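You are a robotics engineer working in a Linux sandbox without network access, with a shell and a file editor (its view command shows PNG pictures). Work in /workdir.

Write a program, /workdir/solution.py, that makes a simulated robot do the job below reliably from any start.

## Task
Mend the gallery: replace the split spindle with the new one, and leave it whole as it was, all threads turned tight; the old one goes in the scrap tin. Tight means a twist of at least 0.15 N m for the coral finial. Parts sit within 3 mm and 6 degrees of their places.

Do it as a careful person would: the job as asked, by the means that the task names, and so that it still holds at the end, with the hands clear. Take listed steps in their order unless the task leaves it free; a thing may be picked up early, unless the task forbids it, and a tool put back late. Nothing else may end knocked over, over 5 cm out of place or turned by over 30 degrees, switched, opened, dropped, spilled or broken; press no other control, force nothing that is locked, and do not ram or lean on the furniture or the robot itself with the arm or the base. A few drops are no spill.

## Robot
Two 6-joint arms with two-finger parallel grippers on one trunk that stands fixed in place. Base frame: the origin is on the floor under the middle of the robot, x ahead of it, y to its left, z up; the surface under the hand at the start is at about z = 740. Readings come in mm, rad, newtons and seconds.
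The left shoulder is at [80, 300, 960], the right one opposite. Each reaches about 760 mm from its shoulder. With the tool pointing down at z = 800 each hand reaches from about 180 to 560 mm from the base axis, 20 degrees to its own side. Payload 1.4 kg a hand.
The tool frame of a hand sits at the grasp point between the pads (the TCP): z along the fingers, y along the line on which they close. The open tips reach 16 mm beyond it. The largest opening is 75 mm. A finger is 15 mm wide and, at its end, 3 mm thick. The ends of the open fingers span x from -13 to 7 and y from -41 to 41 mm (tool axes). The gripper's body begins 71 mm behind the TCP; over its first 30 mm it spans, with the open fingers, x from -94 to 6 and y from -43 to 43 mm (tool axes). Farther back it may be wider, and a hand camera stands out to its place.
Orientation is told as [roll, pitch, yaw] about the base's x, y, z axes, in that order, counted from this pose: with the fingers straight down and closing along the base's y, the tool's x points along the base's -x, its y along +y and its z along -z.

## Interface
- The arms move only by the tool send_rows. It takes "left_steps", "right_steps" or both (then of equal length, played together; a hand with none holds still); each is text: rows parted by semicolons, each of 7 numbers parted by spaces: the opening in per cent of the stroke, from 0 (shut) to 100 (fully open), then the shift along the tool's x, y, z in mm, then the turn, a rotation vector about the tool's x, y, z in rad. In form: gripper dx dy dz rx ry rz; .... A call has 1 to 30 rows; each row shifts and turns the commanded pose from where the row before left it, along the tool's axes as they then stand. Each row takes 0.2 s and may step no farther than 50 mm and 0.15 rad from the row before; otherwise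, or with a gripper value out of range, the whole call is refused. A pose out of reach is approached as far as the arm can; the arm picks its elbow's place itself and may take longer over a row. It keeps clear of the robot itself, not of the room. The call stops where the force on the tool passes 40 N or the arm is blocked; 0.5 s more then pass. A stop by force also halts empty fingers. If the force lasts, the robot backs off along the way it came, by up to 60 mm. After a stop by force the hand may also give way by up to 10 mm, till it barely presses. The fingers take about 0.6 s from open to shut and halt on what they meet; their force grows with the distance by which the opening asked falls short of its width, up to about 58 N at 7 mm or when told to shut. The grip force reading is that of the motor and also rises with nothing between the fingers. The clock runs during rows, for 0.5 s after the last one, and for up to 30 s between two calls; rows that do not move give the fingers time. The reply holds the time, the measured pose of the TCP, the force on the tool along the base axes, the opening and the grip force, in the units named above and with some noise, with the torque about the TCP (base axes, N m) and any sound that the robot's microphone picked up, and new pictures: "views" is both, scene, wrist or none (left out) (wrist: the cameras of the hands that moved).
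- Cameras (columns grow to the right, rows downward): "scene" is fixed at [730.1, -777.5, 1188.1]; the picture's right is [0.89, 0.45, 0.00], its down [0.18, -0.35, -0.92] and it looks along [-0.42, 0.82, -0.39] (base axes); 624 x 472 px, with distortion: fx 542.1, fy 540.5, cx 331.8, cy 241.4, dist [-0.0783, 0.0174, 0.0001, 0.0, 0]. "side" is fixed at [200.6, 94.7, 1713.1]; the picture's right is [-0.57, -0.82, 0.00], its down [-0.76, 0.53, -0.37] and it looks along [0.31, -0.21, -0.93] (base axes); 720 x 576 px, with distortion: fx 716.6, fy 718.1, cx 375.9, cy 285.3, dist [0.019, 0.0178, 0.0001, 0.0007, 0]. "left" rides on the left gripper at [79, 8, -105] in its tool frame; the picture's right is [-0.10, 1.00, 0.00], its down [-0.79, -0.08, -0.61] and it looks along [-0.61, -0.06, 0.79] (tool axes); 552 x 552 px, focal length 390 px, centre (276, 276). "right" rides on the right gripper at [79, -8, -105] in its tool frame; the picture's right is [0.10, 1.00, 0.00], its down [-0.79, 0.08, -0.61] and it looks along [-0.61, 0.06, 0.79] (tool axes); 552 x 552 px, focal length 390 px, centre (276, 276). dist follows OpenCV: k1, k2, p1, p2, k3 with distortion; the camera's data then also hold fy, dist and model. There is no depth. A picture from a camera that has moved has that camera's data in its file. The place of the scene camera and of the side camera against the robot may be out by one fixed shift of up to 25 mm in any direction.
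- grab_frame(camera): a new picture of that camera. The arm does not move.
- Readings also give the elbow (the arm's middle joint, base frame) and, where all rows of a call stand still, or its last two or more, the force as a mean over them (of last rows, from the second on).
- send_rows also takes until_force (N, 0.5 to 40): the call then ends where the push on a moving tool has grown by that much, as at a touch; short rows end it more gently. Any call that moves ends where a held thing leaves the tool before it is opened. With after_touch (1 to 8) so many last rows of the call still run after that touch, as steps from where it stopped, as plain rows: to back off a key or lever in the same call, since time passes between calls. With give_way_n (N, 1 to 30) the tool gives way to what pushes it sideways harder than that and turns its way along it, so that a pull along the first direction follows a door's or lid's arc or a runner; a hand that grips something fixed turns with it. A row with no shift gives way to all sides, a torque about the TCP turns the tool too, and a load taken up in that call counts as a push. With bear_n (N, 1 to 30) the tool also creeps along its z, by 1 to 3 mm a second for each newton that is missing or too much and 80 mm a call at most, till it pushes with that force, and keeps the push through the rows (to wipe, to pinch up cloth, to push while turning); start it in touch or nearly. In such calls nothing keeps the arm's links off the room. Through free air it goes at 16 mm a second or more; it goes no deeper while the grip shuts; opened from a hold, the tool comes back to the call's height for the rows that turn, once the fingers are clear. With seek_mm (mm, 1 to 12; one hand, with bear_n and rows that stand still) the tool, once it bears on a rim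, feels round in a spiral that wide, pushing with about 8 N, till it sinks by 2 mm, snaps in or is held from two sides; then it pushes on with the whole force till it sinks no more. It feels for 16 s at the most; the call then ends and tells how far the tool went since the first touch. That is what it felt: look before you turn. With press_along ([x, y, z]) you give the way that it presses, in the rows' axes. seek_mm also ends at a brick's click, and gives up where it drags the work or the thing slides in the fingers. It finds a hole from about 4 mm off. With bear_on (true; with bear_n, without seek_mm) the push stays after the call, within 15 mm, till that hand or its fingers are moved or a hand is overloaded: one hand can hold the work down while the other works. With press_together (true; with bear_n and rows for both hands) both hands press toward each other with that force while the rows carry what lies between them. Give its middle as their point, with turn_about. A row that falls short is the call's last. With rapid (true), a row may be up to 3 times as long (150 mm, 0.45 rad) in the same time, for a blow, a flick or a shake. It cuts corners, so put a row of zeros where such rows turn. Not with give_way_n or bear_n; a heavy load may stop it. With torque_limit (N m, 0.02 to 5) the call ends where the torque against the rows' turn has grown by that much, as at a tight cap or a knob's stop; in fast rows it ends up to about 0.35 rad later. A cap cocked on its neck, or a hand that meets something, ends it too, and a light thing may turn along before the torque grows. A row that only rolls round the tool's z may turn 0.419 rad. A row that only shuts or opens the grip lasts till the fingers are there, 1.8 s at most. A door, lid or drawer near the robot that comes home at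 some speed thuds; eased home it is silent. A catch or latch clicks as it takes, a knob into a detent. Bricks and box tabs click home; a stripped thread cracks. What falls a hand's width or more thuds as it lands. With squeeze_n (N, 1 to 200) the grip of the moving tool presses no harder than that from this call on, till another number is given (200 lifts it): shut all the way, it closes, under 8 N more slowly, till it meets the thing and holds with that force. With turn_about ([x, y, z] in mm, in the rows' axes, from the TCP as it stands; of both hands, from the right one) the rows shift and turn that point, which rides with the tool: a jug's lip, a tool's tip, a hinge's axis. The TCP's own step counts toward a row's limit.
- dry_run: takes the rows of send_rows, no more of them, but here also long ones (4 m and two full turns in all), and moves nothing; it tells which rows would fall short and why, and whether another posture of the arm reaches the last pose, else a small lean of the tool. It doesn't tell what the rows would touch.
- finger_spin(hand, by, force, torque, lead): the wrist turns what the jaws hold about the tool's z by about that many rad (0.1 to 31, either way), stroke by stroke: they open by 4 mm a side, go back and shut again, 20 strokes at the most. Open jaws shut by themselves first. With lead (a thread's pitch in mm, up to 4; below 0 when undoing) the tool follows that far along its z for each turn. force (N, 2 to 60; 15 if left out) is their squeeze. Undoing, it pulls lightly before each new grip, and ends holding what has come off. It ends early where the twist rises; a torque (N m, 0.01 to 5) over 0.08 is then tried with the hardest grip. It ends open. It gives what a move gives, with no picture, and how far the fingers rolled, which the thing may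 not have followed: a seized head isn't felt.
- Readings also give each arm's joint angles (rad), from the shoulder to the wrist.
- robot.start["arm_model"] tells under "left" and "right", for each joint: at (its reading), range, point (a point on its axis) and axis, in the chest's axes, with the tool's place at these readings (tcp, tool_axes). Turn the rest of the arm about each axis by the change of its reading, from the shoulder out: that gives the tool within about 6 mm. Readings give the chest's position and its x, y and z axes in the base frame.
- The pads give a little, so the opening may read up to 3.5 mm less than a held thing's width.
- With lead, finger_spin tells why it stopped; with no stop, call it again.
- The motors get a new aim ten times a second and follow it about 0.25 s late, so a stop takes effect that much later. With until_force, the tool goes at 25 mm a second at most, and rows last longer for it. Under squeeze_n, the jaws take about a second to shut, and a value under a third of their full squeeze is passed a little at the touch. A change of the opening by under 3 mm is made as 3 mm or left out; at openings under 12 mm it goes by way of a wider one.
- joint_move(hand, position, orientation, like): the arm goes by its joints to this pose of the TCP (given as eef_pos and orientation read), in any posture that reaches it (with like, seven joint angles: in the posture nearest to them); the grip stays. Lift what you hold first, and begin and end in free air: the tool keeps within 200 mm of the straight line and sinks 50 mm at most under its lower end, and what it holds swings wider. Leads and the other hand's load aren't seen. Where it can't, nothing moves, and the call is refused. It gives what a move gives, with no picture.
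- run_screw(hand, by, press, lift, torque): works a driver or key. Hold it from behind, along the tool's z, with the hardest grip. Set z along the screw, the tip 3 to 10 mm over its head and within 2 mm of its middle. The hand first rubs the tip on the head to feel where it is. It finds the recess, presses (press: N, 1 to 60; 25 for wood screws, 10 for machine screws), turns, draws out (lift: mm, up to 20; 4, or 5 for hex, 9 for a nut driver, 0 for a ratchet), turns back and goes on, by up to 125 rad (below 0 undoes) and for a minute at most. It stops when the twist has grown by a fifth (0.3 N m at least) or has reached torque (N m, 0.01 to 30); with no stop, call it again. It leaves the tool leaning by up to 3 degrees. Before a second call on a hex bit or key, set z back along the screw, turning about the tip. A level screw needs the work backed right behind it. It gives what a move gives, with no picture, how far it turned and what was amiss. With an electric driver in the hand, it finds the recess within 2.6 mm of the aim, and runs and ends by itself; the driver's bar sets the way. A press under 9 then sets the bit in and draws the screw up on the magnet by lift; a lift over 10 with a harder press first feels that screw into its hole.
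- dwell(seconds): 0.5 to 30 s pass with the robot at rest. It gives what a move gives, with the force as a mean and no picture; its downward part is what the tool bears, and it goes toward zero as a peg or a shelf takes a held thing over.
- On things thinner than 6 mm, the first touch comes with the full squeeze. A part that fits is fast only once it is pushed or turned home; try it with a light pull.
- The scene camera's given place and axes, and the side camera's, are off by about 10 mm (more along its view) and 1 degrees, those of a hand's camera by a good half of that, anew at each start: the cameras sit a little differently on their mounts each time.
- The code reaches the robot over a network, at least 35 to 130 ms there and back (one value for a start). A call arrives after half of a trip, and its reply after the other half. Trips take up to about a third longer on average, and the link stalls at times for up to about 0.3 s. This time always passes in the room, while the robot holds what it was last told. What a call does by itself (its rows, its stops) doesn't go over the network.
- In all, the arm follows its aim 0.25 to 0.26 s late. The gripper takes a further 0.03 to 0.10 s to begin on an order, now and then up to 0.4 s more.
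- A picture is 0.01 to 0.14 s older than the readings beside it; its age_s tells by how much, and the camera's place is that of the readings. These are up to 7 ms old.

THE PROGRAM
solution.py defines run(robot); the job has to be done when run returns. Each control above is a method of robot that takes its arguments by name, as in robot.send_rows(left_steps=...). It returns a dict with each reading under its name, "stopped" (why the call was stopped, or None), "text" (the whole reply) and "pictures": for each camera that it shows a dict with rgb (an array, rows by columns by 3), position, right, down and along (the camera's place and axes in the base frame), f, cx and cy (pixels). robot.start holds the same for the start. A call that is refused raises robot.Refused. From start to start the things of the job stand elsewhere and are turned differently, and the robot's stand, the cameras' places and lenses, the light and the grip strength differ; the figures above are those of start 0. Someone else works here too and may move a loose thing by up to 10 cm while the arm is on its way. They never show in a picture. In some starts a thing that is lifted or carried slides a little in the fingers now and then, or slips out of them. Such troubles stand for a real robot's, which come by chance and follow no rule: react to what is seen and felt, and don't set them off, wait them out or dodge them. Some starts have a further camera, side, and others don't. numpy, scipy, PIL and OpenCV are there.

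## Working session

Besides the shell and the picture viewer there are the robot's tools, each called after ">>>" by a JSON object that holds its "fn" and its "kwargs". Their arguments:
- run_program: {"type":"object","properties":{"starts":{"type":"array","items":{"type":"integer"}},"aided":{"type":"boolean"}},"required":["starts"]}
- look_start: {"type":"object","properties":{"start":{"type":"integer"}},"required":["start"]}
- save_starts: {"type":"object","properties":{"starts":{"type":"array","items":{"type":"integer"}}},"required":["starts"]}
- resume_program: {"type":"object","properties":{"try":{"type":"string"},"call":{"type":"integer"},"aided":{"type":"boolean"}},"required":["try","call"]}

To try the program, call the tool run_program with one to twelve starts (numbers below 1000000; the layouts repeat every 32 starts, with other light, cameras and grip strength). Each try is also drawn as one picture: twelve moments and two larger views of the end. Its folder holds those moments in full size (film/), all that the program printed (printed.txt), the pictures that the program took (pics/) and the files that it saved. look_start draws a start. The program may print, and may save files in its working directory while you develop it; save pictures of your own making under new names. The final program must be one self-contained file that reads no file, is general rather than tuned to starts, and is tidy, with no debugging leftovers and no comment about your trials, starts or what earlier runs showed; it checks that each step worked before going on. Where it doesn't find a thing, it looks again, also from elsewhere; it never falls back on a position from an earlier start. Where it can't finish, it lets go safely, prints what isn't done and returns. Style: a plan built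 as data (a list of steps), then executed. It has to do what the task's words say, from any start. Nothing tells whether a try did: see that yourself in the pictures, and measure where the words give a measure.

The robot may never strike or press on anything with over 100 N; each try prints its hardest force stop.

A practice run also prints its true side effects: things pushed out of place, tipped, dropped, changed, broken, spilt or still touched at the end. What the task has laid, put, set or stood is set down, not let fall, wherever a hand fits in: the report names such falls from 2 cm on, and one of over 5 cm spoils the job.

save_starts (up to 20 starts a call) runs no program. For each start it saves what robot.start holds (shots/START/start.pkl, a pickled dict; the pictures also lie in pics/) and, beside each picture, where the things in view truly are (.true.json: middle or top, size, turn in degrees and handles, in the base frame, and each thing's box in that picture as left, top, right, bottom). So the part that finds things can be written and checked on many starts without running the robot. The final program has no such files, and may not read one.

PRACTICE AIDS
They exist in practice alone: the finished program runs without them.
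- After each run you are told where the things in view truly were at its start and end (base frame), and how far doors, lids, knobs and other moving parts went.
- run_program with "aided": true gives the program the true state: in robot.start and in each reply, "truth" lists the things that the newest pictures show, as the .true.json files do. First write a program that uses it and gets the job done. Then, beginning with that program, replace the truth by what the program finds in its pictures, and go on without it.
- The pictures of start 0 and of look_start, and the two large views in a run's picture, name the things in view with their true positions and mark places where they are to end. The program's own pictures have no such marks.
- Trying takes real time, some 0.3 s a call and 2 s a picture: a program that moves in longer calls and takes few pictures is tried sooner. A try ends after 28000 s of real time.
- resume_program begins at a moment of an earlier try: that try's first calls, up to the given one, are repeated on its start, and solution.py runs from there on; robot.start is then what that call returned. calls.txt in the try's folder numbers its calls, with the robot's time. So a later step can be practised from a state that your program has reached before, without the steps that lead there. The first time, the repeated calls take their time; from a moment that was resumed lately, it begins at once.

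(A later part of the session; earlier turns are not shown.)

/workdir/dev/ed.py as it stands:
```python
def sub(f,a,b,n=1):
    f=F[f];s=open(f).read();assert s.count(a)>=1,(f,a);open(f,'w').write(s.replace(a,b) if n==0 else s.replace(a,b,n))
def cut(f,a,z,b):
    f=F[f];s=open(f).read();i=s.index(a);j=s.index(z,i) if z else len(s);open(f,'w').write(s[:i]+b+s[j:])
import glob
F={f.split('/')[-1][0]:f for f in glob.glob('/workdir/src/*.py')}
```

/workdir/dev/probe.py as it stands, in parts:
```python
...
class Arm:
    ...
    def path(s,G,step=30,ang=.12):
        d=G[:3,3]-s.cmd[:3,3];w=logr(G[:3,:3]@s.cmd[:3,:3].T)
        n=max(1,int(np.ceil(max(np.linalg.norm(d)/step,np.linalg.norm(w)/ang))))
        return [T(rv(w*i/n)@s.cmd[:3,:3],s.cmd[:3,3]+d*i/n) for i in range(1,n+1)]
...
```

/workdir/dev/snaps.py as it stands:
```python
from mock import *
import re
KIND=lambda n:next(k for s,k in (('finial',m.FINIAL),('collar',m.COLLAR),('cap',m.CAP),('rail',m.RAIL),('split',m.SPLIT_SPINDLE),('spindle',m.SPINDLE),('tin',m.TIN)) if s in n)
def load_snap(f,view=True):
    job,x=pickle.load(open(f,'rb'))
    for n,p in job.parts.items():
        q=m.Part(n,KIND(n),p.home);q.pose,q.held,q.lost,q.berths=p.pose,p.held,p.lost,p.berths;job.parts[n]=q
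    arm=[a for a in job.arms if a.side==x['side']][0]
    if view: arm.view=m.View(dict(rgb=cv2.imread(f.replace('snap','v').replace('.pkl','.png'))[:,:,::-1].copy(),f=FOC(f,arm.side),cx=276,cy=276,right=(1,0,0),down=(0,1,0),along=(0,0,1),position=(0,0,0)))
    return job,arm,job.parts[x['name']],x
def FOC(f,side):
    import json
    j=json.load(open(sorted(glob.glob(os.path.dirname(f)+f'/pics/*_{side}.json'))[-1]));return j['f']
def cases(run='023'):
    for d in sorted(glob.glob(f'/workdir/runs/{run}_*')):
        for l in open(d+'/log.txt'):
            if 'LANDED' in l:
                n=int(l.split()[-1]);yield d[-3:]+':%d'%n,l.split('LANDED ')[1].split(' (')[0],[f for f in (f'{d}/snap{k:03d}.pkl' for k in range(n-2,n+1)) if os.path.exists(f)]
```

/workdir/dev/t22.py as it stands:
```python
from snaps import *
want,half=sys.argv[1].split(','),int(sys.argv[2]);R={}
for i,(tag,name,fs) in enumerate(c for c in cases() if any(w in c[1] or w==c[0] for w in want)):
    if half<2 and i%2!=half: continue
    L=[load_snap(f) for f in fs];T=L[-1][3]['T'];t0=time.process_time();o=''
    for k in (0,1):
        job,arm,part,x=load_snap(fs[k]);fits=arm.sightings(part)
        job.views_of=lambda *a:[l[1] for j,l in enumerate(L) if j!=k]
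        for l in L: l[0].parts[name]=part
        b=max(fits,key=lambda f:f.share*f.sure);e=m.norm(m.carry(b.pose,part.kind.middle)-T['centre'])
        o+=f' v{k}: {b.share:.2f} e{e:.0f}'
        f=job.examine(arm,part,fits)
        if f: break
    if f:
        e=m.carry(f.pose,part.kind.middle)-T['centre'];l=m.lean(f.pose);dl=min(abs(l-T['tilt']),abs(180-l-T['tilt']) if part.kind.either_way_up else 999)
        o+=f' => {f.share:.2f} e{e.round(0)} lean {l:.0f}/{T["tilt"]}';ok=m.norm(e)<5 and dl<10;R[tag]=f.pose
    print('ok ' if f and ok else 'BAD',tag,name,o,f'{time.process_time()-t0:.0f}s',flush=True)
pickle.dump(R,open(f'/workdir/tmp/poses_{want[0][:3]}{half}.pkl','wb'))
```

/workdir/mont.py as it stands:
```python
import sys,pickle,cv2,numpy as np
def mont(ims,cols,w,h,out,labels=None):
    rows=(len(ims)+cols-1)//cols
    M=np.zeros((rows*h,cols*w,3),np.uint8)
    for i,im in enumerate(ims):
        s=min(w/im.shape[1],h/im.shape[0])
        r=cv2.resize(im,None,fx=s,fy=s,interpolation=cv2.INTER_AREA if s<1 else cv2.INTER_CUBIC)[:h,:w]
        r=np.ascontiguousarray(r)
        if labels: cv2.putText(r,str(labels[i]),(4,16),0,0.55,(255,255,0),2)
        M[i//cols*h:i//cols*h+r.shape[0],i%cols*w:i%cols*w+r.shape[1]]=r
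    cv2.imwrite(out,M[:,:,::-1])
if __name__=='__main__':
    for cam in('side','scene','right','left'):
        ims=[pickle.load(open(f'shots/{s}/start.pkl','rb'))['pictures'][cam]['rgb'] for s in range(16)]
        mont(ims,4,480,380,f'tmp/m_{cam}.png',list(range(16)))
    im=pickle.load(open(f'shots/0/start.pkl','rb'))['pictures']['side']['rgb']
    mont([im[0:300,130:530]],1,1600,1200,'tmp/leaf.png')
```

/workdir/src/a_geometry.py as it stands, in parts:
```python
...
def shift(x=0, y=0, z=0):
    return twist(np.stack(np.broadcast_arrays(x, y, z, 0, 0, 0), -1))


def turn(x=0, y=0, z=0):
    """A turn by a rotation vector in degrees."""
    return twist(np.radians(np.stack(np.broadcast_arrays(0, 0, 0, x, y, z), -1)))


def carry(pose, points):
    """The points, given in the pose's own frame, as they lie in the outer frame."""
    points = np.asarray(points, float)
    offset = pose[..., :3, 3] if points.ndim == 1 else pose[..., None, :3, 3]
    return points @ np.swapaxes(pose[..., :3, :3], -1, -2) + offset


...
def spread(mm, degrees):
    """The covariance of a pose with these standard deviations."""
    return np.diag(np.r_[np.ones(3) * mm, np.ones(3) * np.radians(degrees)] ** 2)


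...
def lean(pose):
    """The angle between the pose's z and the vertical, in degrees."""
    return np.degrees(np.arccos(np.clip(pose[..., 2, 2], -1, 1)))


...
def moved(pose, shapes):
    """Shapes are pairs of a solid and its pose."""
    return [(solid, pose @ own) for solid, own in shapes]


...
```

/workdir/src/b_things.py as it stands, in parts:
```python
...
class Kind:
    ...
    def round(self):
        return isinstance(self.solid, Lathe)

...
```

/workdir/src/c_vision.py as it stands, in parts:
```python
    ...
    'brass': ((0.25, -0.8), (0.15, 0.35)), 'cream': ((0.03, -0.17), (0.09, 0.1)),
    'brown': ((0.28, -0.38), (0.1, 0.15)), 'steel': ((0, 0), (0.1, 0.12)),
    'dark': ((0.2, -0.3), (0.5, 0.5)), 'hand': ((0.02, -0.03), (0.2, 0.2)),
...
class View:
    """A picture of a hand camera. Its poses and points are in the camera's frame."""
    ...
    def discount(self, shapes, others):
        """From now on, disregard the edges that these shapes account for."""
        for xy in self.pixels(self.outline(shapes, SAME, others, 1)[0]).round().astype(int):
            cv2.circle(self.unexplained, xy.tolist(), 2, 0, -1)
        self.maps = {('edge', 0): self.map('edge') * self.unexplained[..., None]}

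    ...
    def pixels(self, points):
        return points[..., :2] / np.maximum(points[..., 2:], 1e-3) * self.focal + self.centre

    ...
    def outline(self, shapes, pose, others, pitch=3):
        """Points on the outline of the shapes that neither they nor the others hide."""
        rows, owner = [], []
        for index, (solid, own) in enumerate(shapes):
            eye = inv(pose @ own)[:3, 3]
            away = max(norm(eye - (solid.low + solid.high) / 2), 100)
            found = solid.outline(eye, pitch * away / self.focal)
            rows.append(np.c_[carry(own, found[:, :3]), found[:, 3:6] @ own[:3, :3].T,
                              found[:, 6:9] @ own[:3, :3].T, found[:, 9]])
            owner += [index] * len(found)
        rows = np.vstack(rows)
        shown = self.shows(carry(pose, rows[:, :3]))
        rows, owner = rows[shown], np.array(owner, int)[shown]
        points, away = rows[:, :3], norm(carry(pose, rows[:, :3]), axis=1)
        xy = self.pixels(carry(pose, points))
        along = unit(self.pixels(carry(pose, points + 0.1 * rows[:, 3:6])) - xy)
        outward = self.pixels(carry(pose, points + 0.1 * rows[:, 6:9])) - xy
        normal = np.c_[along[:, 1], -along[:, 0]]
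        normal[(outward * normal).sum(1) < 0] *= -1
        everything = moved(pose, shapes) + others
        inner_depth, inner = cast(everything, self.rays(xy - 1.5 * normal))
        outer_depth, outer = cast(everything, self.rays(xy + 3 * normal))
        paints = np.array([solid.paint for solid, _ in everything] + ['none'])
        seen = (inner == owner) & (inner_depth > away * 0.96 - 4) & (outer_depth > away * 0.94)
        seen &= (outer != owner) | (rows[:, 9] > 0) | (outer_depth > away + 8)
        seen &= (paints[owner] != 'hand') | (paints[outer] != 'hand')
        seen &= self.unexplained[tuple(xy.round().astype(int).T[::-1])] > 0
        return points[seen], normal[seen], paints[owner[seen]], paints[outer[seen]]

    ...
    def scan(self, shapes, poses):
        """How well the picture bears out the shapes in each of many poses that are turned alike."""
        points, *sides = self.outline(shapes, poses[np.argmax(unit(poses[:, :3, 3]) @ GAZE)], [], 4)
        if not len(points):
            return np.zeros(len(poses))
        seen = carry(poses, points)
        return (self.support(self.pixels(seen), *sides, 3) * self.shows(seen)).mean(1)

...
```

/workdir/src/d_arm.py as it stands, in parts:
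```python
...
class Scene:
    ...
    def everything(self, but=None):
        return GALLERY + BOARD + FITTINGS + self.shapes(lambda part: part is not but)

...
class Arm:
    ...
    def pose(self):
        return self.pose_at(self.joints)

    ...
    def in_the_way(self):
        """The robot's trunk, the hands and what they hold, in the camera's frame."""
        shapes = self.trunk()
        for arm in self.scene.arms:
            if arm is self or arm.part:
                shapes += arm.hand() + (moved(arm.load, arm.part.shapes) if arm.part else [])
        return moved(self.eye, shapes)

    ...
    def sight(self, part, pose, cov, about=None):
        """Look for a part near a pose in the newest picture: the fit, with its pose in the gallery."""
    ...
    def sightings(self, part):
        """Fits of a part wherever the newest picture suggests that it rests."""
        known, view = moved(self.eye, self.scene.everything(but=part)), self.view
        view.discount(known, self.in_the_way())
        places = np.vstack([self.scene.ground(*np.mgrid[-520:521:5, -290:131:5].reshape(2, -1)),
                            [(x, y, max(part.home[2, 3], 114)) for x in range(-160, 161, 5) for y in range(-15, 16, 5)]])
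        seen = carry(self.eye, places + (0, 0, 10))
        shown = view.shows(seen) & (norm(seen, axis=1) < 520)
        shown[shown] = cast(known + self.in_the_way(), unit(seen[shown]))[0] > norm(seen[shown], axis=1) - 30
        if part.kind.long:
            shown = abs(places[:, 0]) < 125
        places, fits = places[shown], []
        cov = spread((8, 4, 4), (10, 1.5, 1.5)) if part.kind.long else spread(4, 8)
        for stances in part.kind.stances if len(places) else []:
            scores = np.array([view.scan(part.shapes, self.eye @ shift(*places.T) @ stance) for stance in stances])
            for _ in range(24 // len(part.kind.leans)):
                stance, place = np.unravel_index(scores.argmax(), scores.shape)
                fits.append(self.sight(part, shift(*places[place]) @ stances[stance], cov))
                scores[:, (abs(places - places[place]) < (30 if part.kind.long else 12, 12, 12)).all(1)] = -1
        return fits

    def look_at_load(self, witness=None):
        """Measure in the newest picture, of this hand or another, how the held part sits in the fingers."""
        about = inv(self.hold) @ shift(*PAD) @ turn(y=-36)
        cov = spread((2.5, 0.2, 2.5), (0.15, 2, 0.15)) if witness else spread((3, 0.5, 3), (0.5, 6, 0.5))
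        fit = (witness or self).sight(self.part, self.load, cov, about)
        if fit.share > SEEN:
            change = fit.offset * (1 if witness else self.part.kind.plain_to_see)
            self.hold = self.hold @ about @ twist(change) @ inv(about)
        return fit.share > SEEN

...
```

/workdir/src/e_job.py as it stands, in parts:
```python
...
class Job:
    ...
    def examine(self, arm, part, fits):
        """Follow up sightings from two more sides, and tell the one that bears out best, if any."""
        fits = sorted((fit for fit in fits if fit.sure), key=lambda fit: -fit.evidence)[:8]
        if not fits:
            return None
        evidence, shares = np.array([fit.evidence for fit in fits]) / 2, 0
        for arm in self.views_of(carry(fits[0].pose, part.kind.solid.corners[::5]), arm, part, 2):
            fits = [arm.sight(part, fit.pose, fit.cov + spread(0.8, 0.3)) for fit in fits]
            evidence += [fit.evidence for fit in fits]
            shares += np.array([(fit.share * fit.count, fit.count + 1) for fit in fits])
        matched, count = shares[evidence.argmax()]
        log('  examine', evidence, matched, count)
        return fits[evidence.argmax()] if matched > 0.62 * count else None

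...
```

View /workdir/tmp/pm.png

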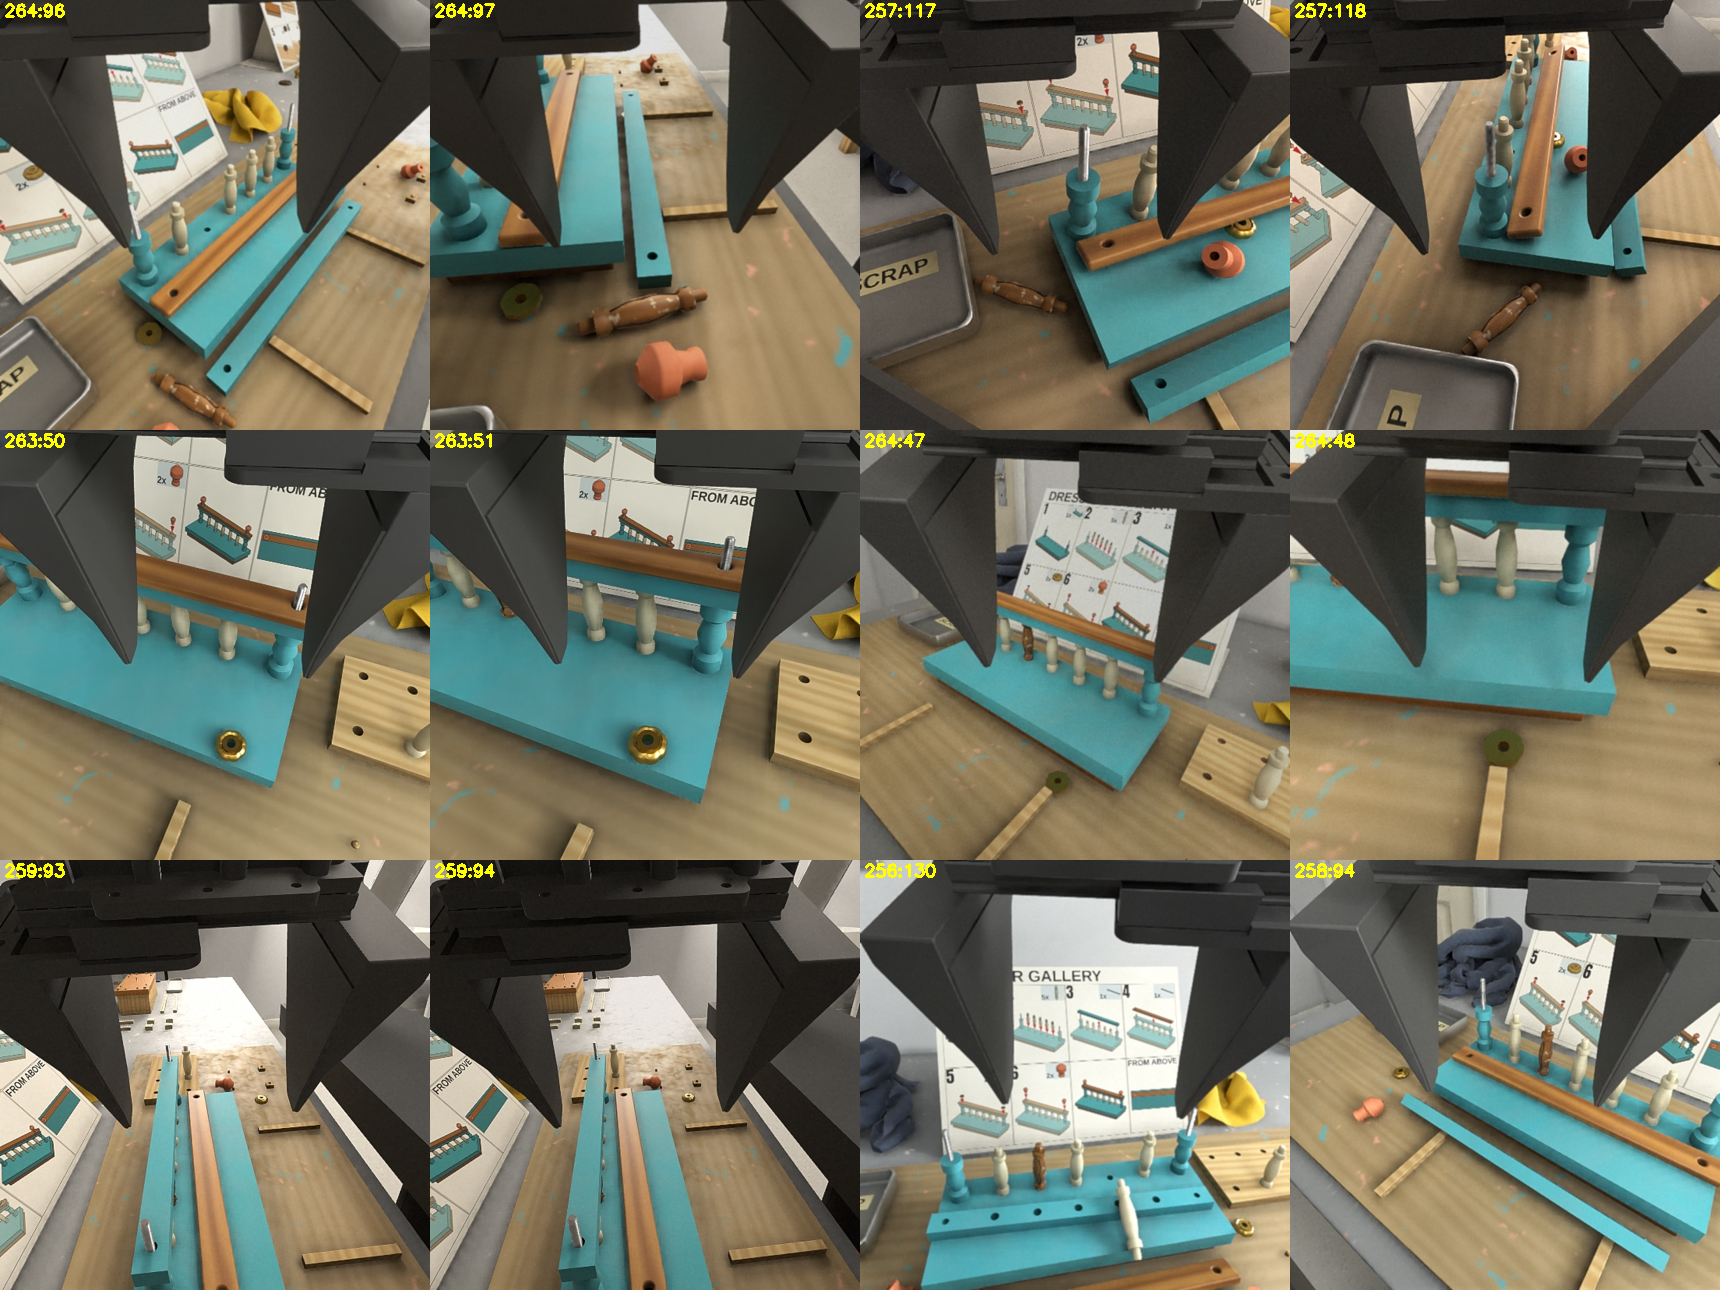

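```bash
cd /workdir/dev; cat > t23.py <<'EOF'
from snaps import *
sys.path.insert(0,'/workdir')
from mont import mont
ims=[];lab=[]
for tag,name,fs in cases():
    if tag not in sys.argv[1].split(','): continue
    T=load_snap(fs[-1],False)[3]['T']
    for f in fs:
        job,arm,part,x=load_snap(f);k=part.kind
        arm.view.discount(m.moved(arm.eye,job.scene.everything(but=part)),arm.in_the_way())
        C=[m.shift(*T['centre'])@m.turn(z=h)@(m.turn(y=T['tilt']) if k.round else m.turn(x=s*T['tilt']))@m.shift(*-k.middle) for h in (range(0,360,12) if k.round and T['tilt']%180>3 else [T['yaw']]) for s in ([1] if k.round else [1,-1])]
        sc=[arm.view.scan(part.shapes,arm.eye@c[None])[0] for c in C];P=C[np.argmax(sc)]
        fit=arm.sight(part,P,m.spread(4,8) if k.round else m.spread((8,4,4),(10,1.5,1.5)))
        print(tag,f[-7:],'scan %.2f'%max(sc),'share %.2f n %d'%(fit.share,fit.count),m.carry(fit.pose,k.middle)-T['centre'],m.lean(fit.pose).round())
        im=cv2.resize(arm.view.rgb[:,:,::-1],None,fx=3,fy=3,interpolation=cv2.INTER_CUBIC)
        pts=arm.view.outline(part.shapes,arm.eye@fit.pose,m.moved(arm.eye,job.scene.everything(but=part))+arm.in_the_way(),1.5)[0]
        for p in arm.view.pixels(m.carry(arm.eye@fit.pose,pts)): cv2.circle(im,tuple(int(v) for v in (p*3+1)),1,(0,255,0),-1)
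        c=(arm.view.pixels(m.carry(arm.eye,T['centre']))*3).astype(int);R=int(sys.argv[2]);c=c.clip(R,1656-R)
        ims.append(im[c[1]-R:c[1]+R,c[0]-R:c[0]+R][::-1,::-1].copy());lab.append(tag+f[-7:-4])
mont(ims,6,300,300,'/workdir/tmp/pm.png',lab)
EOF
export OMP_NUM_THREADS=1; python3 t23.py 263:52,264:98,257:119,279:124,269:119,260:31,257:52,256:148 220
```

```text
256:148 146.pkl scan 0.33 share 0.54 n 48 [0.2  0.6  0.26] 136.0
256:148 147.pkl scan 1.15 share 0.79 n 125 [-0.49  2.5  -3.48] 134.0
256:148 148.pkl scan 0.55 share 0.85 n 51 [ 0.56 -0.63 -0.67] 135.0
257:52 050.pkl scan 0.01 share 0.00 n 0 [-0.  0.  0.] 90.0
257:52 051.pkl scan 0.24 share 0.84 n 42 [-1.18 -0.29 -1.16] 87.0
257:52 052.pkl scan 0.48 share 0.90 n 140 [0.88 0.41 0.31] 91.0
257:119 117.pkl scan 0.23 share 0.36 n 149 [-1.2   0.69 -2.13] 90.0
257:119 118.pkl scan 0.38 share 0.69 n 214 [ 1.94 -0.49 -2.  ] 88.0
257:119 119.pkl scan 0.28 share 0.74 n 222 [ 1.34 -0.17  0.51] 92.0
260:31 029.pkl scan 0.80 share 0.88 n 71 [ 0.95  1.16 -0.88] 67.0
260:31 030.pkl scan 0.74 share 0.90 n 199 [0.05 1.07 0.71] 74.0
260:31 031.pkl scan 0.75 share 0.91 n 226 [0.39 1.43 0.29] 74.0
263:52 050.pkl scan 1.34 share 0.91 n 51 [ 0.24 -0.58 -0.05] 2.0
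263:52 051.pkl scan 1.24 share 0.86 n 118 [-0.08 -0.23 -0.57] 0.0
263:52 052.pkl scan 1.35 share 0.89 n 138 [ 0.11 -0.78  0.34] 1.0
264:98 096.pkl scan 0.27 share 0.55 n 126 [-0.84 -2.55 -1.39] 85.0
264:98 097.pkl scan 0.24 share 0.50 n 204 [ 0.03 -3.45 -2.96] 88.0
264:98 098.pkl scan 0.24 share 0.46 n 163 [-1.2  -3.88 -0.43] 92.0
269:119 117.pkl scan 0.73 share 0.68 n 85 [ 0.08 -0.86 -0.2 ] 106.0
269:119 118.pkl scan 0.98 share 0.92 n 153 [ 1.21  1.35 -1.67] 105.0
269:119 119.pkl scan 1.11 share 0.89 n 201 [-0.37  0.46 -1.37] 105.0
279:124 122.pkl scan 0.45 share 0.75 n 167 [-0.52  0.45 -0.34] 89.0
279:124 123.pkl scan 0.47 share 0.83 n 216 [-0.98  1.94 -2.19] 90.0
279:124 124.pkl scan 0.28 share 0.74 n 52 [ 0.48 -0.96 -1.03] 90.0
```

View /workdir/tmp/pm.png

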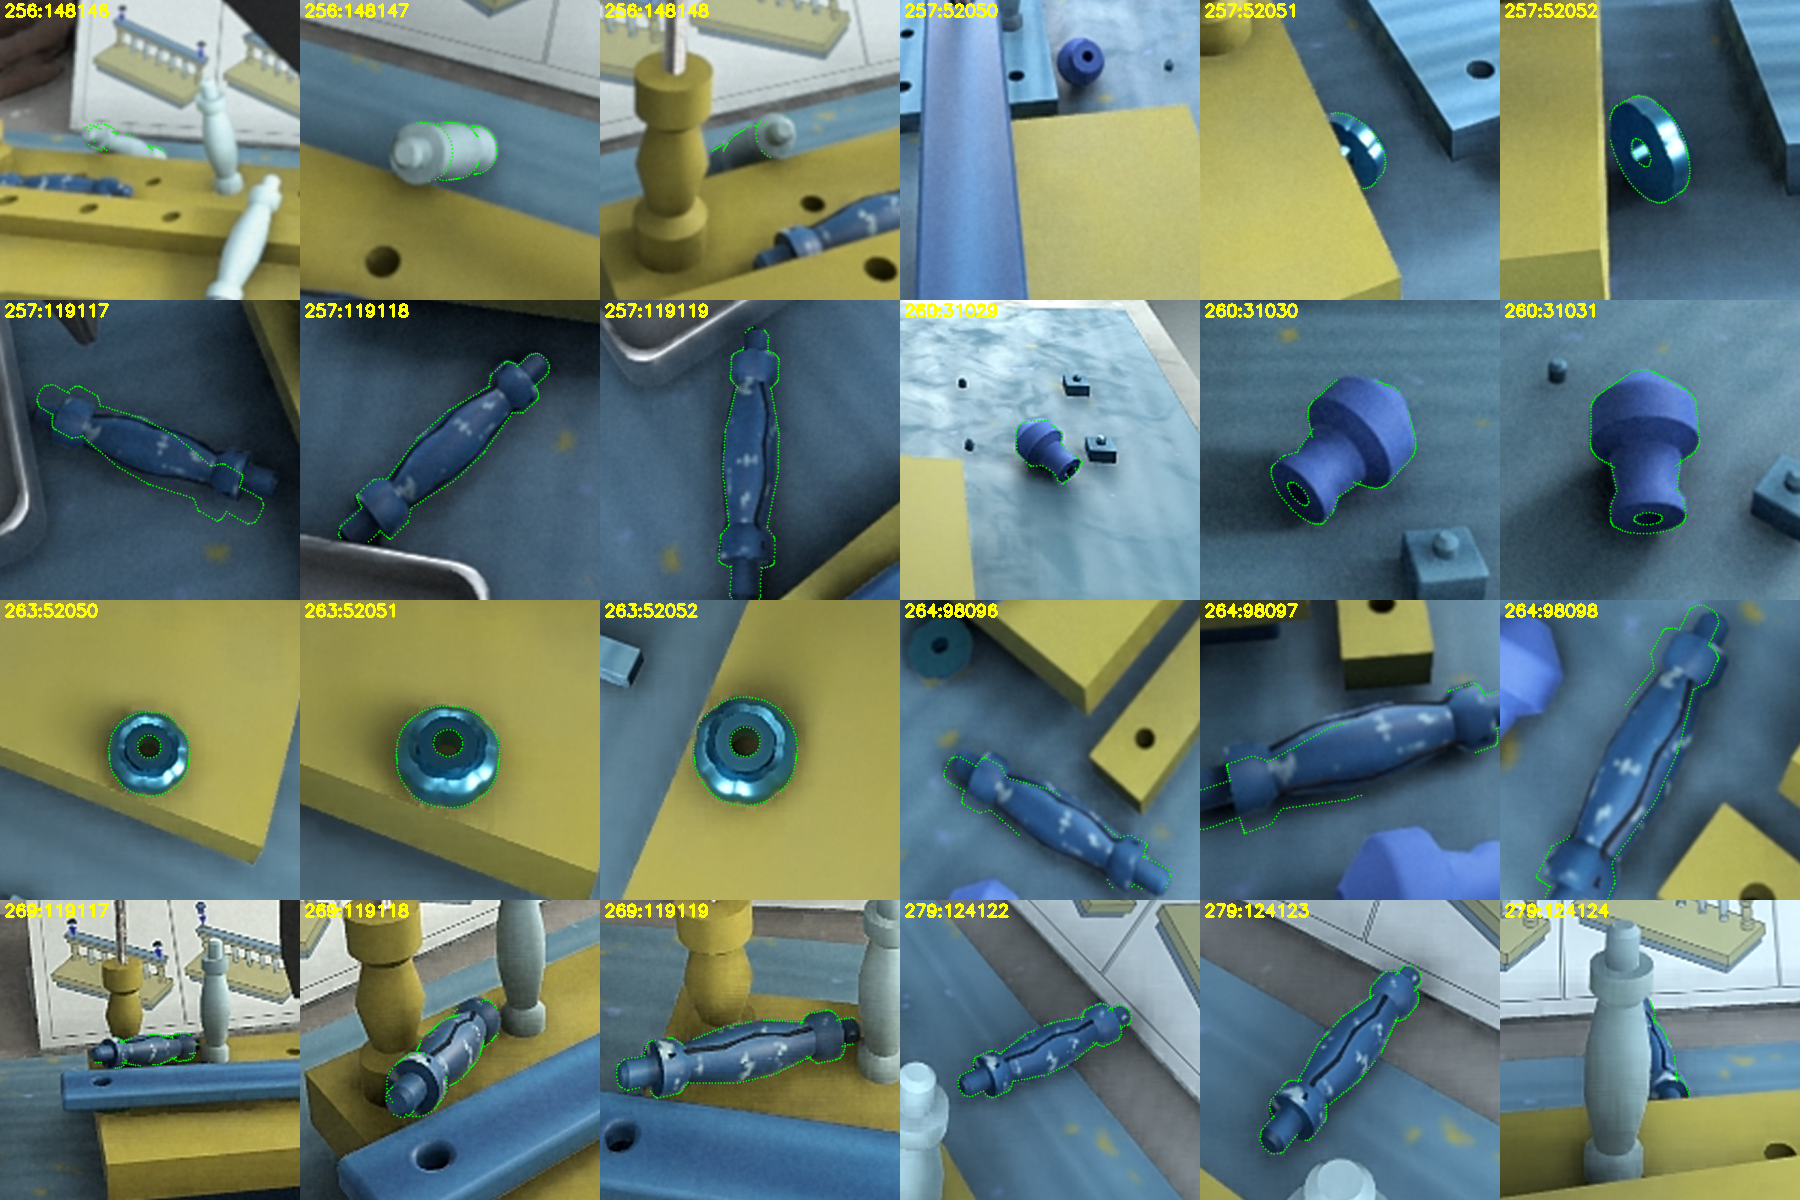

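```bash
cd /workdir/dev; sed -i 's/arm.view.rgb\[:,:,::-1\],None/arm.view.rgb,None/' t23.py; cat > /tmp/t.py <<'EOF'
from snaps import *
for tag,name,fs in cases():
    if 'split' not in name: continue
    T=load_snap(fs[-1],False)[3]['T']
    for f in fs[1:]:
        job,arm,part,x=load_snap(f);v=arm.view
        c=v.pixels(m.carry(arm.eye,T['centre']));d=m.carry(arm.eye,T['centre'])[2]
        yy,xx=np.mgrid[:552,:552];r=np.hypot(xx-c[0],yy-c[1])*d/390
        print(tag,T['centre'].round(),'in',np.median(v.hue[r<5],0),np.median(v.image[r<5],0),'out',np.median(v.hue[(r>16)&(r<24)],0),np.median(v.image[(r>16)&(r<24)],0))
EOF
PYTHONPATH=. python3 /tmp/t.py
```

```text
Traceback (most recent call last):
  File "/tmp/t.py", line 1, in <module>
    from snaps import *
  File "/workdir/dev/snaps.py", line 1, in <module>
    from mock import *
  File "/workdir/dev/mock.py", line 2, in <module>
    from wrap import *
  File "/workdir/dev/wrap.py", line 3, in <module>
    import numpy as np,cv2
ModuleNotFoundError: No module named 'cv2'
```

```bash
cd /workdir/dev; cp /tmp/t.py tt.py; python3 tt.py
```

```text
256:141 [-84. -22.  48.] in [ 0.32 -0.47] [100.6   22.6  -33.22] out [-0.71  0.05] [114.04 -41.74  25.4 ]
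256:141 [-84. -22.  48.] in [ 0.27 -0.32] [107.99  18.2  -26.64] out [-0.67  0.05] [124.27 -42.75  25.68]
257:119 [-202.  -18.    8.] in [ 0.37 -0.44] [ 79.54  20.94 -26.82] out [ 0.19 -0.29] [ 79.86  10.75 -18.75]
257:119 [-202.  -18.    8.] in [ 0.4  -0.53] [ 83.55  23.96 -32.  ] out [ 0.2  -0.32] [ 88.56  12.51 -21.6 ]
258:103 [-308.   54.   11.] in [ 0.17 -0.22] [133.63  14.12 -22.62] out [-0.02 -0.15] [124.25  -1.6   -7.97]
258:103 [-308.   54.   11.] in [ 0.23 -0.33] [124.53  19.76 -30.98] out [-0.02 -0.16] [98.17 -1.36 -7.27]
259:111 [-100.  -11.   53.] in [ 0.38 -0.48] [ 57.7   15.77 -21.42] out [-0.44 -0.03] [ 71.24 -11.     4.84]
259:111 [-100.  -11.   53.] in [ 0.38 -0.53] [ 72.21  19.8  -27.57] out [ 0.07 -0.22] [ 87.84   4.45 -13.23]
260:91 [-185.  120.   -4.] in [ 0.31 -0.47] [ 97.28  21.93 -33.03] out [ 0.06 -0.19] [115.44   2.08 -10.45]
260:91 [-185.  120.   -4.] in [ 0.3  -0.42] [102.14  20.87 -30.84] out [ 0.02 -0.11] [127.02   1.9  -10.95]
262:105 [-258. -114.    8.] in [ 0.31 -0.42] [ 90.51  18.62 -27.44] out [ 0.12 -0.24] [ 94.62   7.58 -16.76]
262:105 [-258. -114.    8.] in [ 0.3  -0.43] [ 69.14  14.94 -22.84] out [ 0.12 -0.24] [ 80.01   6.61 -14.33]
264:98 [-188. -102.    8.] in [ 0.42 -0.53] [ 86.91  25.74 -33.44] out [ 0.2  -0.33] [ 87.57  11.98 -22.34]
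264:98 [-188. -102.    8.] in [ 0.36 -0.57] [111.41  30.48 -42.1 ] out [ 0.19 -0.34] [109.28  14.7  -27.05]
269:119 [-129.  -13.   55.] in [ 0.15 -0.21] [130.74  13.28 -20.93] out [-0.05 -0.14] [104.55  -2.33  -5.11]
269:119 [-129.  -13.   55.] in [ 0.19 -0.29] [141.26  16.36 -26.55] out [-0.42  0.01] [ 98.29 -21.64  12.37]
279:124 [-62.  96.   7.] in [ 0.38 -0.53] [111.79  28.74 -40.19] out [ 0.2  -0.35] [ 98.48  13.46 -24.58]
279:124 [-62.  96.   7.] in [ 0.12 -0.23] [192.82  12.74 -28.47] out [ 0.06 -0.23] [135.99   5.21 -18.59]
```

```bash
cd /workdir/dev; cat > /tmp/e1.py <<'EOF'
from ed import *
sub('c',"'brown': ((0.28, -0.38), (0.1, 0.15))","'brown': ((0.39, -0.5), (0.12, 0.25))")
sub('c','''        seen &= self.unexplained[tuple(xy.round().astype(int).T[::-1])] > 0
''','''        if others:
            seen &= self.unexplained[tuple(xy.round().astype(int).T[::-1])] > 0
''')
EOF
PYTHONPATH=. python3 /tmp/e1.py || exit; export OMP_NUM_THREADS=1; (python3 t22.py finial,collar,cap,rail,spindle 0 > /tmp/f0.txt 2>&1 & python3 t22.py finial,collar,cap,rail,spindle 1 > /tmp/f1.txt 2>&1; wait) ; cat /tmp/f0.txt /tmp/f1.txt | grep -c ^ok;  cat /tmp/f0.txt /tmp/f1.txt | grep -v ^ok
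```

```text
109
BAD 259:64 left finial  v0: 0.60 e1018 v1: 0.69 e786 11s
BAD 259:111 split spindle  v0: 0.65 e34 v1: 0.58 e18 16s
BAD 260:31 right finial  v0: 0.67 e14 v1: 0.70 e209 14s
BAD 262:30 right collar  v0: 0.73 e139 => 0.00 e[-131.    6.  123.] lean 32/0 2s
BAD 262:83 cap  v0: 0.87 e17 => 0.83 e[ 3. -1.  3.] lean 20/0 8s
BAD 256:148 new spindle  v0: 0.95 e176 => 0.91 e[ 134. -117.   28.] lean 112/134 7s
BAD 257:52 right collar  v0: 0.79 e101 v1: 0.68 e135 7s
BAD 263:52 right collar  v0: 0.68 e118 v1: 0.59 e258 => 0.00 e[136. 218. -38.] lean 96/0 7s
BAD 269:119 split spindle  v0: 0.72 e61 v1: 0.41 e157 15s
```

```bash
cd /workdir/dev; cat > tt.py <<'EOF'
from snaps import *
for tag,name,fs in cases():
    if tag not in sys.argv[1].split(','): continue
    T=load_snap(fs[-1],False)[3]['T']
    for f in fs[:2]:
        job,arm,part,x=load_snap(f);v=arm.view;sc=m.View.scan;R=[]
        def scan(s,shapes,poses):
            r=sc(s,shapes,poses);P=m.inv(arm.eye)@poses;d=m.norm(m.carry(P,part.kind.middle)-T['centre'],axis=1);R.append((m.lean(P[0]).round(),d.min(),r[d<d.min()+3].max(),r.max(),len(r)));return r
        m.View.scan=scan;fits=arm.sightings(part);m.View.scan=sc;R=np.array(R)
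        print(tag,T['centre'].round(),T['tilt'],[(n,p.pose[:3,3].round().tolist()) for n,p in job.parts.items() if not p.seated and p is not part])
        for l in set(R[:,0]): print('  ',R[R[:,0]==l].max(0))
        for g in sorted(fits,key=lambda g:m.norm(m.carry(g.pose,part.kind.middle)-T['centre']))[:2]: print('   fit',m.carry(g.pose,part.kind.middle)-T['centre'],m.lean(g.pose).round(),round(g.share,2),g.count)
EOF
export OMP_NUM_THREADS=1; python3 tt.py 263:52,262:30,260:31,259:111
```

```text
259:111 [-100.  -11.   53.] 101 [('left finial', [-464.0, -155.0, -752.0]), ('left collar', [-205.0, -60.0, -0.0]), ('right finial', [234.0, -89.0, -4.0]), ('right collar', [186.0, -149.0, -0.0]), ('cap', [-0.0, -38.0, 40.0]), ('rail', [17.0, -110.0, 4.0]), ('new spindle', [265.0, -20.0, 4.0]), ('tin', [-301.0, 18.0, 0.0])]
   [   0.     27.02    0.21    0.25 4639.  ]
   [  40.     19.6     0.34    0.74 4639.  ]
   [  90.      5.11    0.75    0.78 4639.  ]
   fit [ 1.27 -3.47 20.64] 21.0 0.45 114
   fit [  0.6  -28.19  19.03] 43.0 0.65 112
259:111 [-100.  -11.   53.] 101 [('left finial', [-464.0, -155.0, -752.0]), ('left collar', [-205.0, -60.0, -0.0]), ('right finial', [234.0, -89.0, -4.0]), ('right collar', [186.0, -149.0, -0.0]), ('cap', [-0.0, -38.0, 40.0]), ('rail', [17.0, -110.0, 4.0]), ('new spindle', [265.0, -20.0, 4.0]), ('tin', [-301.0, 18.0, 0.0])]
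   [   0.     27.02    0.1     0.62 2331.  ]
   [  40.     19.6     0.61    0.65 2331.  ]
   [  90.      5.11    0.51    0.67 2331.  ]
   fit [ 0.56 -2.09 -1.24] 99.0 0.45 229
   fit [-11.2   11.61  -4.57] 92.0 0.44 196
260:31 [ 216. -144.   12.] 75 [('new spindle', [266.0, -20.0, 4.0])]
   [   0.      5.06    0.48    0.57 3050.  ]
   [ 137.      3.37    0.71    0.72 3050.  ]
   [  80.      1.6     0.92    0.92 3050.  ]
   [ 180.      5.06    0.37    0.55 3050.  ]
   fit [-3.52  0.29 -0.79] 170.0 0.62 93
   fit [1.76 4.6  1.85] 72.0 0.59 62
260:31 [ 216. -144.   12.] 75 [('new spindle', [266.0, -20.0, 4.0])]
   [   0.      5.06    0.24    0.4  3949.  ]
   [ 137.      3.37    0.61    0.61 3949.  ]
   [  80.      1.6     0.62    0.73 3949.  ]
   [ 180.      5.06    0.25    0.3  3949.  ]
   fit [3.41 2.93 3.19] 139.0 0.45 162
   fit [3.9  7.06 0.34] 64.0 0.64 105
262:30 [167. -27.   3.] 0 [('right finial', [168.0, -157.0, -4.0]), ('new spindle', [266.0, -20.0, 4.0])]
   [   0.      8.25    0.09    0.3  3702.  ]
   [  90.     11.84    0.16    0.42 3702.  ]
   [ 180.      8.25    0.08    0.34 3702.  ]
   fit [-77.18  41.97  48.7 ] 90.0 0.0 0
   fit [106.49  57.26  14.  ] 178.0 0.57 38
262:30 [167. -27.   3.] 0 [('right finial', [168.0, -157.0, -4.0]), ('new spindle', [266.0, -20.0, 4.0])]
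   [   0.      2.84    0.57    0.57 2483.  ]
   [  90.      8.96    0.69    0.69 2483.  ]
   [ 180.      2.84    0.71    0.71 2483.  ]
   fit [ 0.34  0.12 -1.95] 7.0 0.75 71
   fit [ 1.31 -2.09 -1.33] 172.0 0.61 90
263:52 [122. -81.  43.] 0 [('right finial', [-183.0, -142.0, 0.0]), ('new spindle', [265.0, -20.0, 4.0])]
   [   0.      2.57    1.      1.   3272.  ]
   [  90.      9.06    0.81    0.81 3272.  ]
   [ 180.      2.57    0.93    0.93 3272.  ]
   fit [-3.37  2.29 -1.26] 2.0 0.54 90
   fit [ 2.14 -3.83  1.39] 178.0 0.4 97
263:52 [122. -81.  43.] 0 [('right finial', [-183.0, -142.0, 0.0]), ('new spindle', [265.0, -20.0, 4.0])]
   [   0.      2.57    0.76    0.76 2628.  ]
   [  90.      9.06    0.94    1.   2628.  ]
   [ 180.      2.57    0.85    0.85 2628.  ]
   fit [-2.24  1.52  0.37] 12.0 0.31 139
   fit [ 1.56 -3.77  0.58] 178.0 0.42 132
```

```bash
cd /workdir/dev; cat > tt.py <<'EOF'
from snaps import *
sys.path.insert(0,'/workdir')
from mont import mont
ims=[];lab=[]
for f,h in (('263/snap051',0),('263/snap050',0),('260/snap030',None)):
    job,arm,part,x=load_snap(f'/workdir/runs/023_start{f}.pkl');v=arm.view;T=x['T'];k=part.kind
    v.discount(m.moved(arm.eye,job.scene.everything(but=part)),arm.in_the_way())
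    C=[m.shift(*T['centre'])@m.turn(z=h)@m.turn(y=T['tilt'])@m.shift(*-k.middle) for h in range(0,360,12)]
    P=C[np.argmax([v.scan(part.shapes,arm.eye@c[None])[0] for c in C])]
    for d in ((0,0,0),(-2,1,0),(2.5,2.5,0),(-2.5,2.5,0)):
        se=m.View.search;R=[]
        def s(self,sh,fr,cov,ot): o=se(self,sh,fr,cov,ot);R.append(o*[1,1,1,57,57,57]);return o
        m.View.search=s;fit=arm.sight(part,m.shift(*d)@P,m.spread(4,8));m.View.search=se
        print(f,d,R,fit.offset*[1,1,1,57,57,57],round(fit.share,2))
    c=v.pixels(m.carry(arm.eye,T['centre'])).astype(int)
    for im in (v.rgb,v.map(k.solid.paint)*255,v.map('dark')*255,v.unexplained*255,m.norm(v.map('edge'),axis=2)*255):
        im=im[c[1]-45:c[1]+45,c[0]-45:c[0]+45].astype(np.uint8);ims.append(im if im.ndim==3 else np.dstack([im]*3));lab.append('')
mont(ims,5,250,250,'/workdir/tmp/pm.png',lab)
EOF
export OMP_NUM_THREADS=1; python3 tt.py
```

```text
263/snap051 (0, 0, 0) [] [-0.08 -0.23 -0.57 -0.05  0.17  0.06] 0.86
263/snap051 (-2, 1, 0) [array([ 0.56,  2.67, -7.36, -0.87, -2.38,  1.54])] [  0.93   0.24  -1.03 -10.87  -9.32   2.56] 0.54
263/snap051 (2.5, 2.5, 0) [array([-3.83,  1.18, -7.51, -1.76,  0.78, -0.18])] [-0.83  0.11 -0.56 -1.73 -3.49 -0.39] 0.23
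263/snap051 (-2.5, 2.5, 0) [array([ 1.05,  1.33, -7.77, -2.22, -0.94,  1.3 ])] [ 0.16 -0.47  0.06  1.99  0.05  0.1 ] 0.38
263/snap050 (0, 0, 0) [] [ 0.24 -0.58 -0.05 -0.77 -1.7   0.03] 0.91
263/snap050 (-2, 1, 0) [array([ 1.49,  1.68, -9.54, -0.9 , -2.13, -2.3 ])] [-0.93  0.71 -0.92 -7.01  2.17 -2.67] 0.49
263/snap050 (2.5, 2.5, 0) [array([ -2.9 ,   0.78, -11.44,  -2.9 ,  -3.9 ,   0.31])] [-1.15  0.51 -0.39 -1.02  1.25 -2.52] 0.17
263/snap050 (-2.5, 2.5, 0) [array([ 1.99, -0.32, -8.09, -4.26, -0.79,  3.59])] [-0.27 -0.42  0.25 -0.65  3.07 -0.31] 0.5
260/snap030 (0, 0, 0) [] [ 0.05  1.07  0.71 -1.71 -2.1   2.81] 0.9
260/snap030 (-2, 1, 0) [array([ 1.77, -1.44,  1.53, -2.13, -1.17,  2.66])] [ 2.06  0.14  0.65 -1.83 -2.19  2.77] 0.9
260/snap030 (2.5, 2.5, 0) [array([-2.38, -1.55,  0.55, -3.24, -0.31,  3.97])] [-2.41 -1.24  0.57 -0.91 -1.53  3.04] 0.91
260/snap030 (-2.5, 2.5, 0) [array([ 2.52, -2.39,  1.31, -4.83,  1.28,  5.21])] [ 2.62 -1.06  0.41  0.86 -0.36  3.37] 0.9
```

View /workdir/tmp/pm.png

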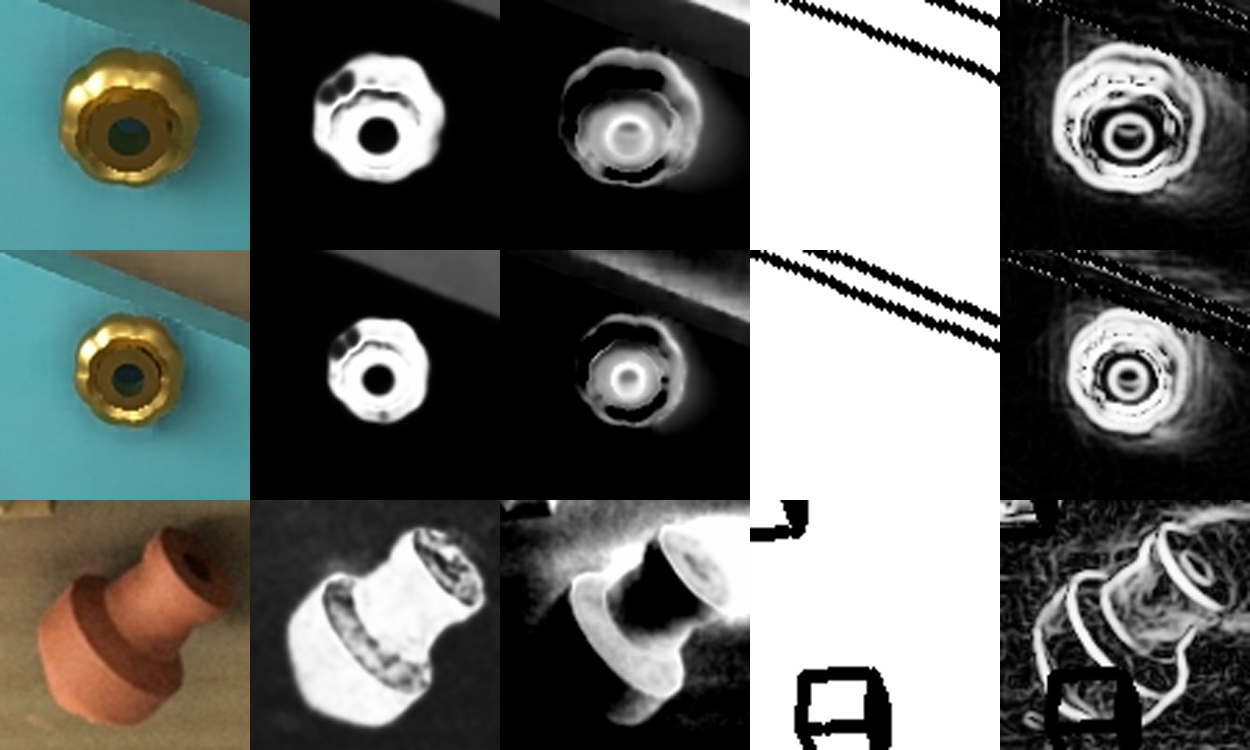

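```bash
cd /workdir/dev; cat > /tmp/e1.py <<'EOF'
from ed import *
cut('d','''        places, fits = places[shown], []''','''    def look_at_load''','''        places, fits = shift(*places[shown].T), []
        cov = spread((8, 4, 3), (10, 1.5, 1.5)) if kind.long else spread((4, 4, 0.5 + kind.solid.high[2] / 22), 8)

        def scan(some, stances):
            return np.array([view.scan(part.shapes, self.eye @ some @ stance) for stance in stances])

        for stances in kind.stances if len(places) else []:
            scores = scan(places, stances).max(0)
            for _ in range(24 // len(kind.leans)):
                near = (abs(places - places[scores.argmax()])[:, :3, 3] < (30 if kind.long else 12, 12, 12)).all(1)
                stance, place = divmod(scan(places[near], stances).argmax(), near.sum())
                fits.append(self.sight(part, places[near][place] @ stances[stance], cov))
                scores[near] = -1
        return fits

''')
sub('d','''known, view = moved(self.eye, self.scene.everything(but=part)), self.view''','''known, view, kind = moved(self.eye, self.scene.everything(but=part)), self.view, part.kind''')
sub('d','''        if part.kind.long:
            shown =''','''        if kind.long:
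            shown =''')
sub('e',"if matched > 0.62 * count else","if matched > 0.6 * count + 10 else")
EOF
PYTHONPATH=. python3 /tmp/e1.py || exit; export OMP_NUM_THREADS=1; (timeout 570 python3 t22.py finial,collar,cap,rail,spindle 0 > /tmp/f0.txt 2>&1 & timeout 570 python3 t22.py finial,collar,cap,rail,spindle 1 > /tmp/f1.txt 2>&1; wait) ; cat /tmp/f0.txt /tmp/f1.txt | grep -c ^ok;  cat /tmp/f0.txt /tmp/f1.txt | grep -v ^ok
```

```text
109
BAD 259:64 left finial  v0: 0.58 e1017 v1: 0.69 e786 13s
BAD 262:83 cap  v0: 0.88 e17 => 0.83 e[ 4. -1.  3.] lean 21/0 11s
BAD 256:148 new spindle  v0: 0.95 e176 => 0.91 e[ 134. -117.   28.] lean 112/134 8s
BAD 257:52 right collar  v0: 0.81 e151 v1: 0.68 e129 7s
BAD 259:102 rail  v0: 0.93 e119 => 0.96 e[12. -3. -2.] lean 101/90 26s
BAD 263:110 cap  v0: 0.93 e22 => 0.89 e[-4.  0. -4.] lean 90/90 15s
BAD 269:119 split spindle  v0: 0.79 e42 v1: 0.42 e159 18s
BAD 279:116 rail  v0: 0.95 e16 => 0.64 e[14.  2. -6.] lean 4/4 30s
```

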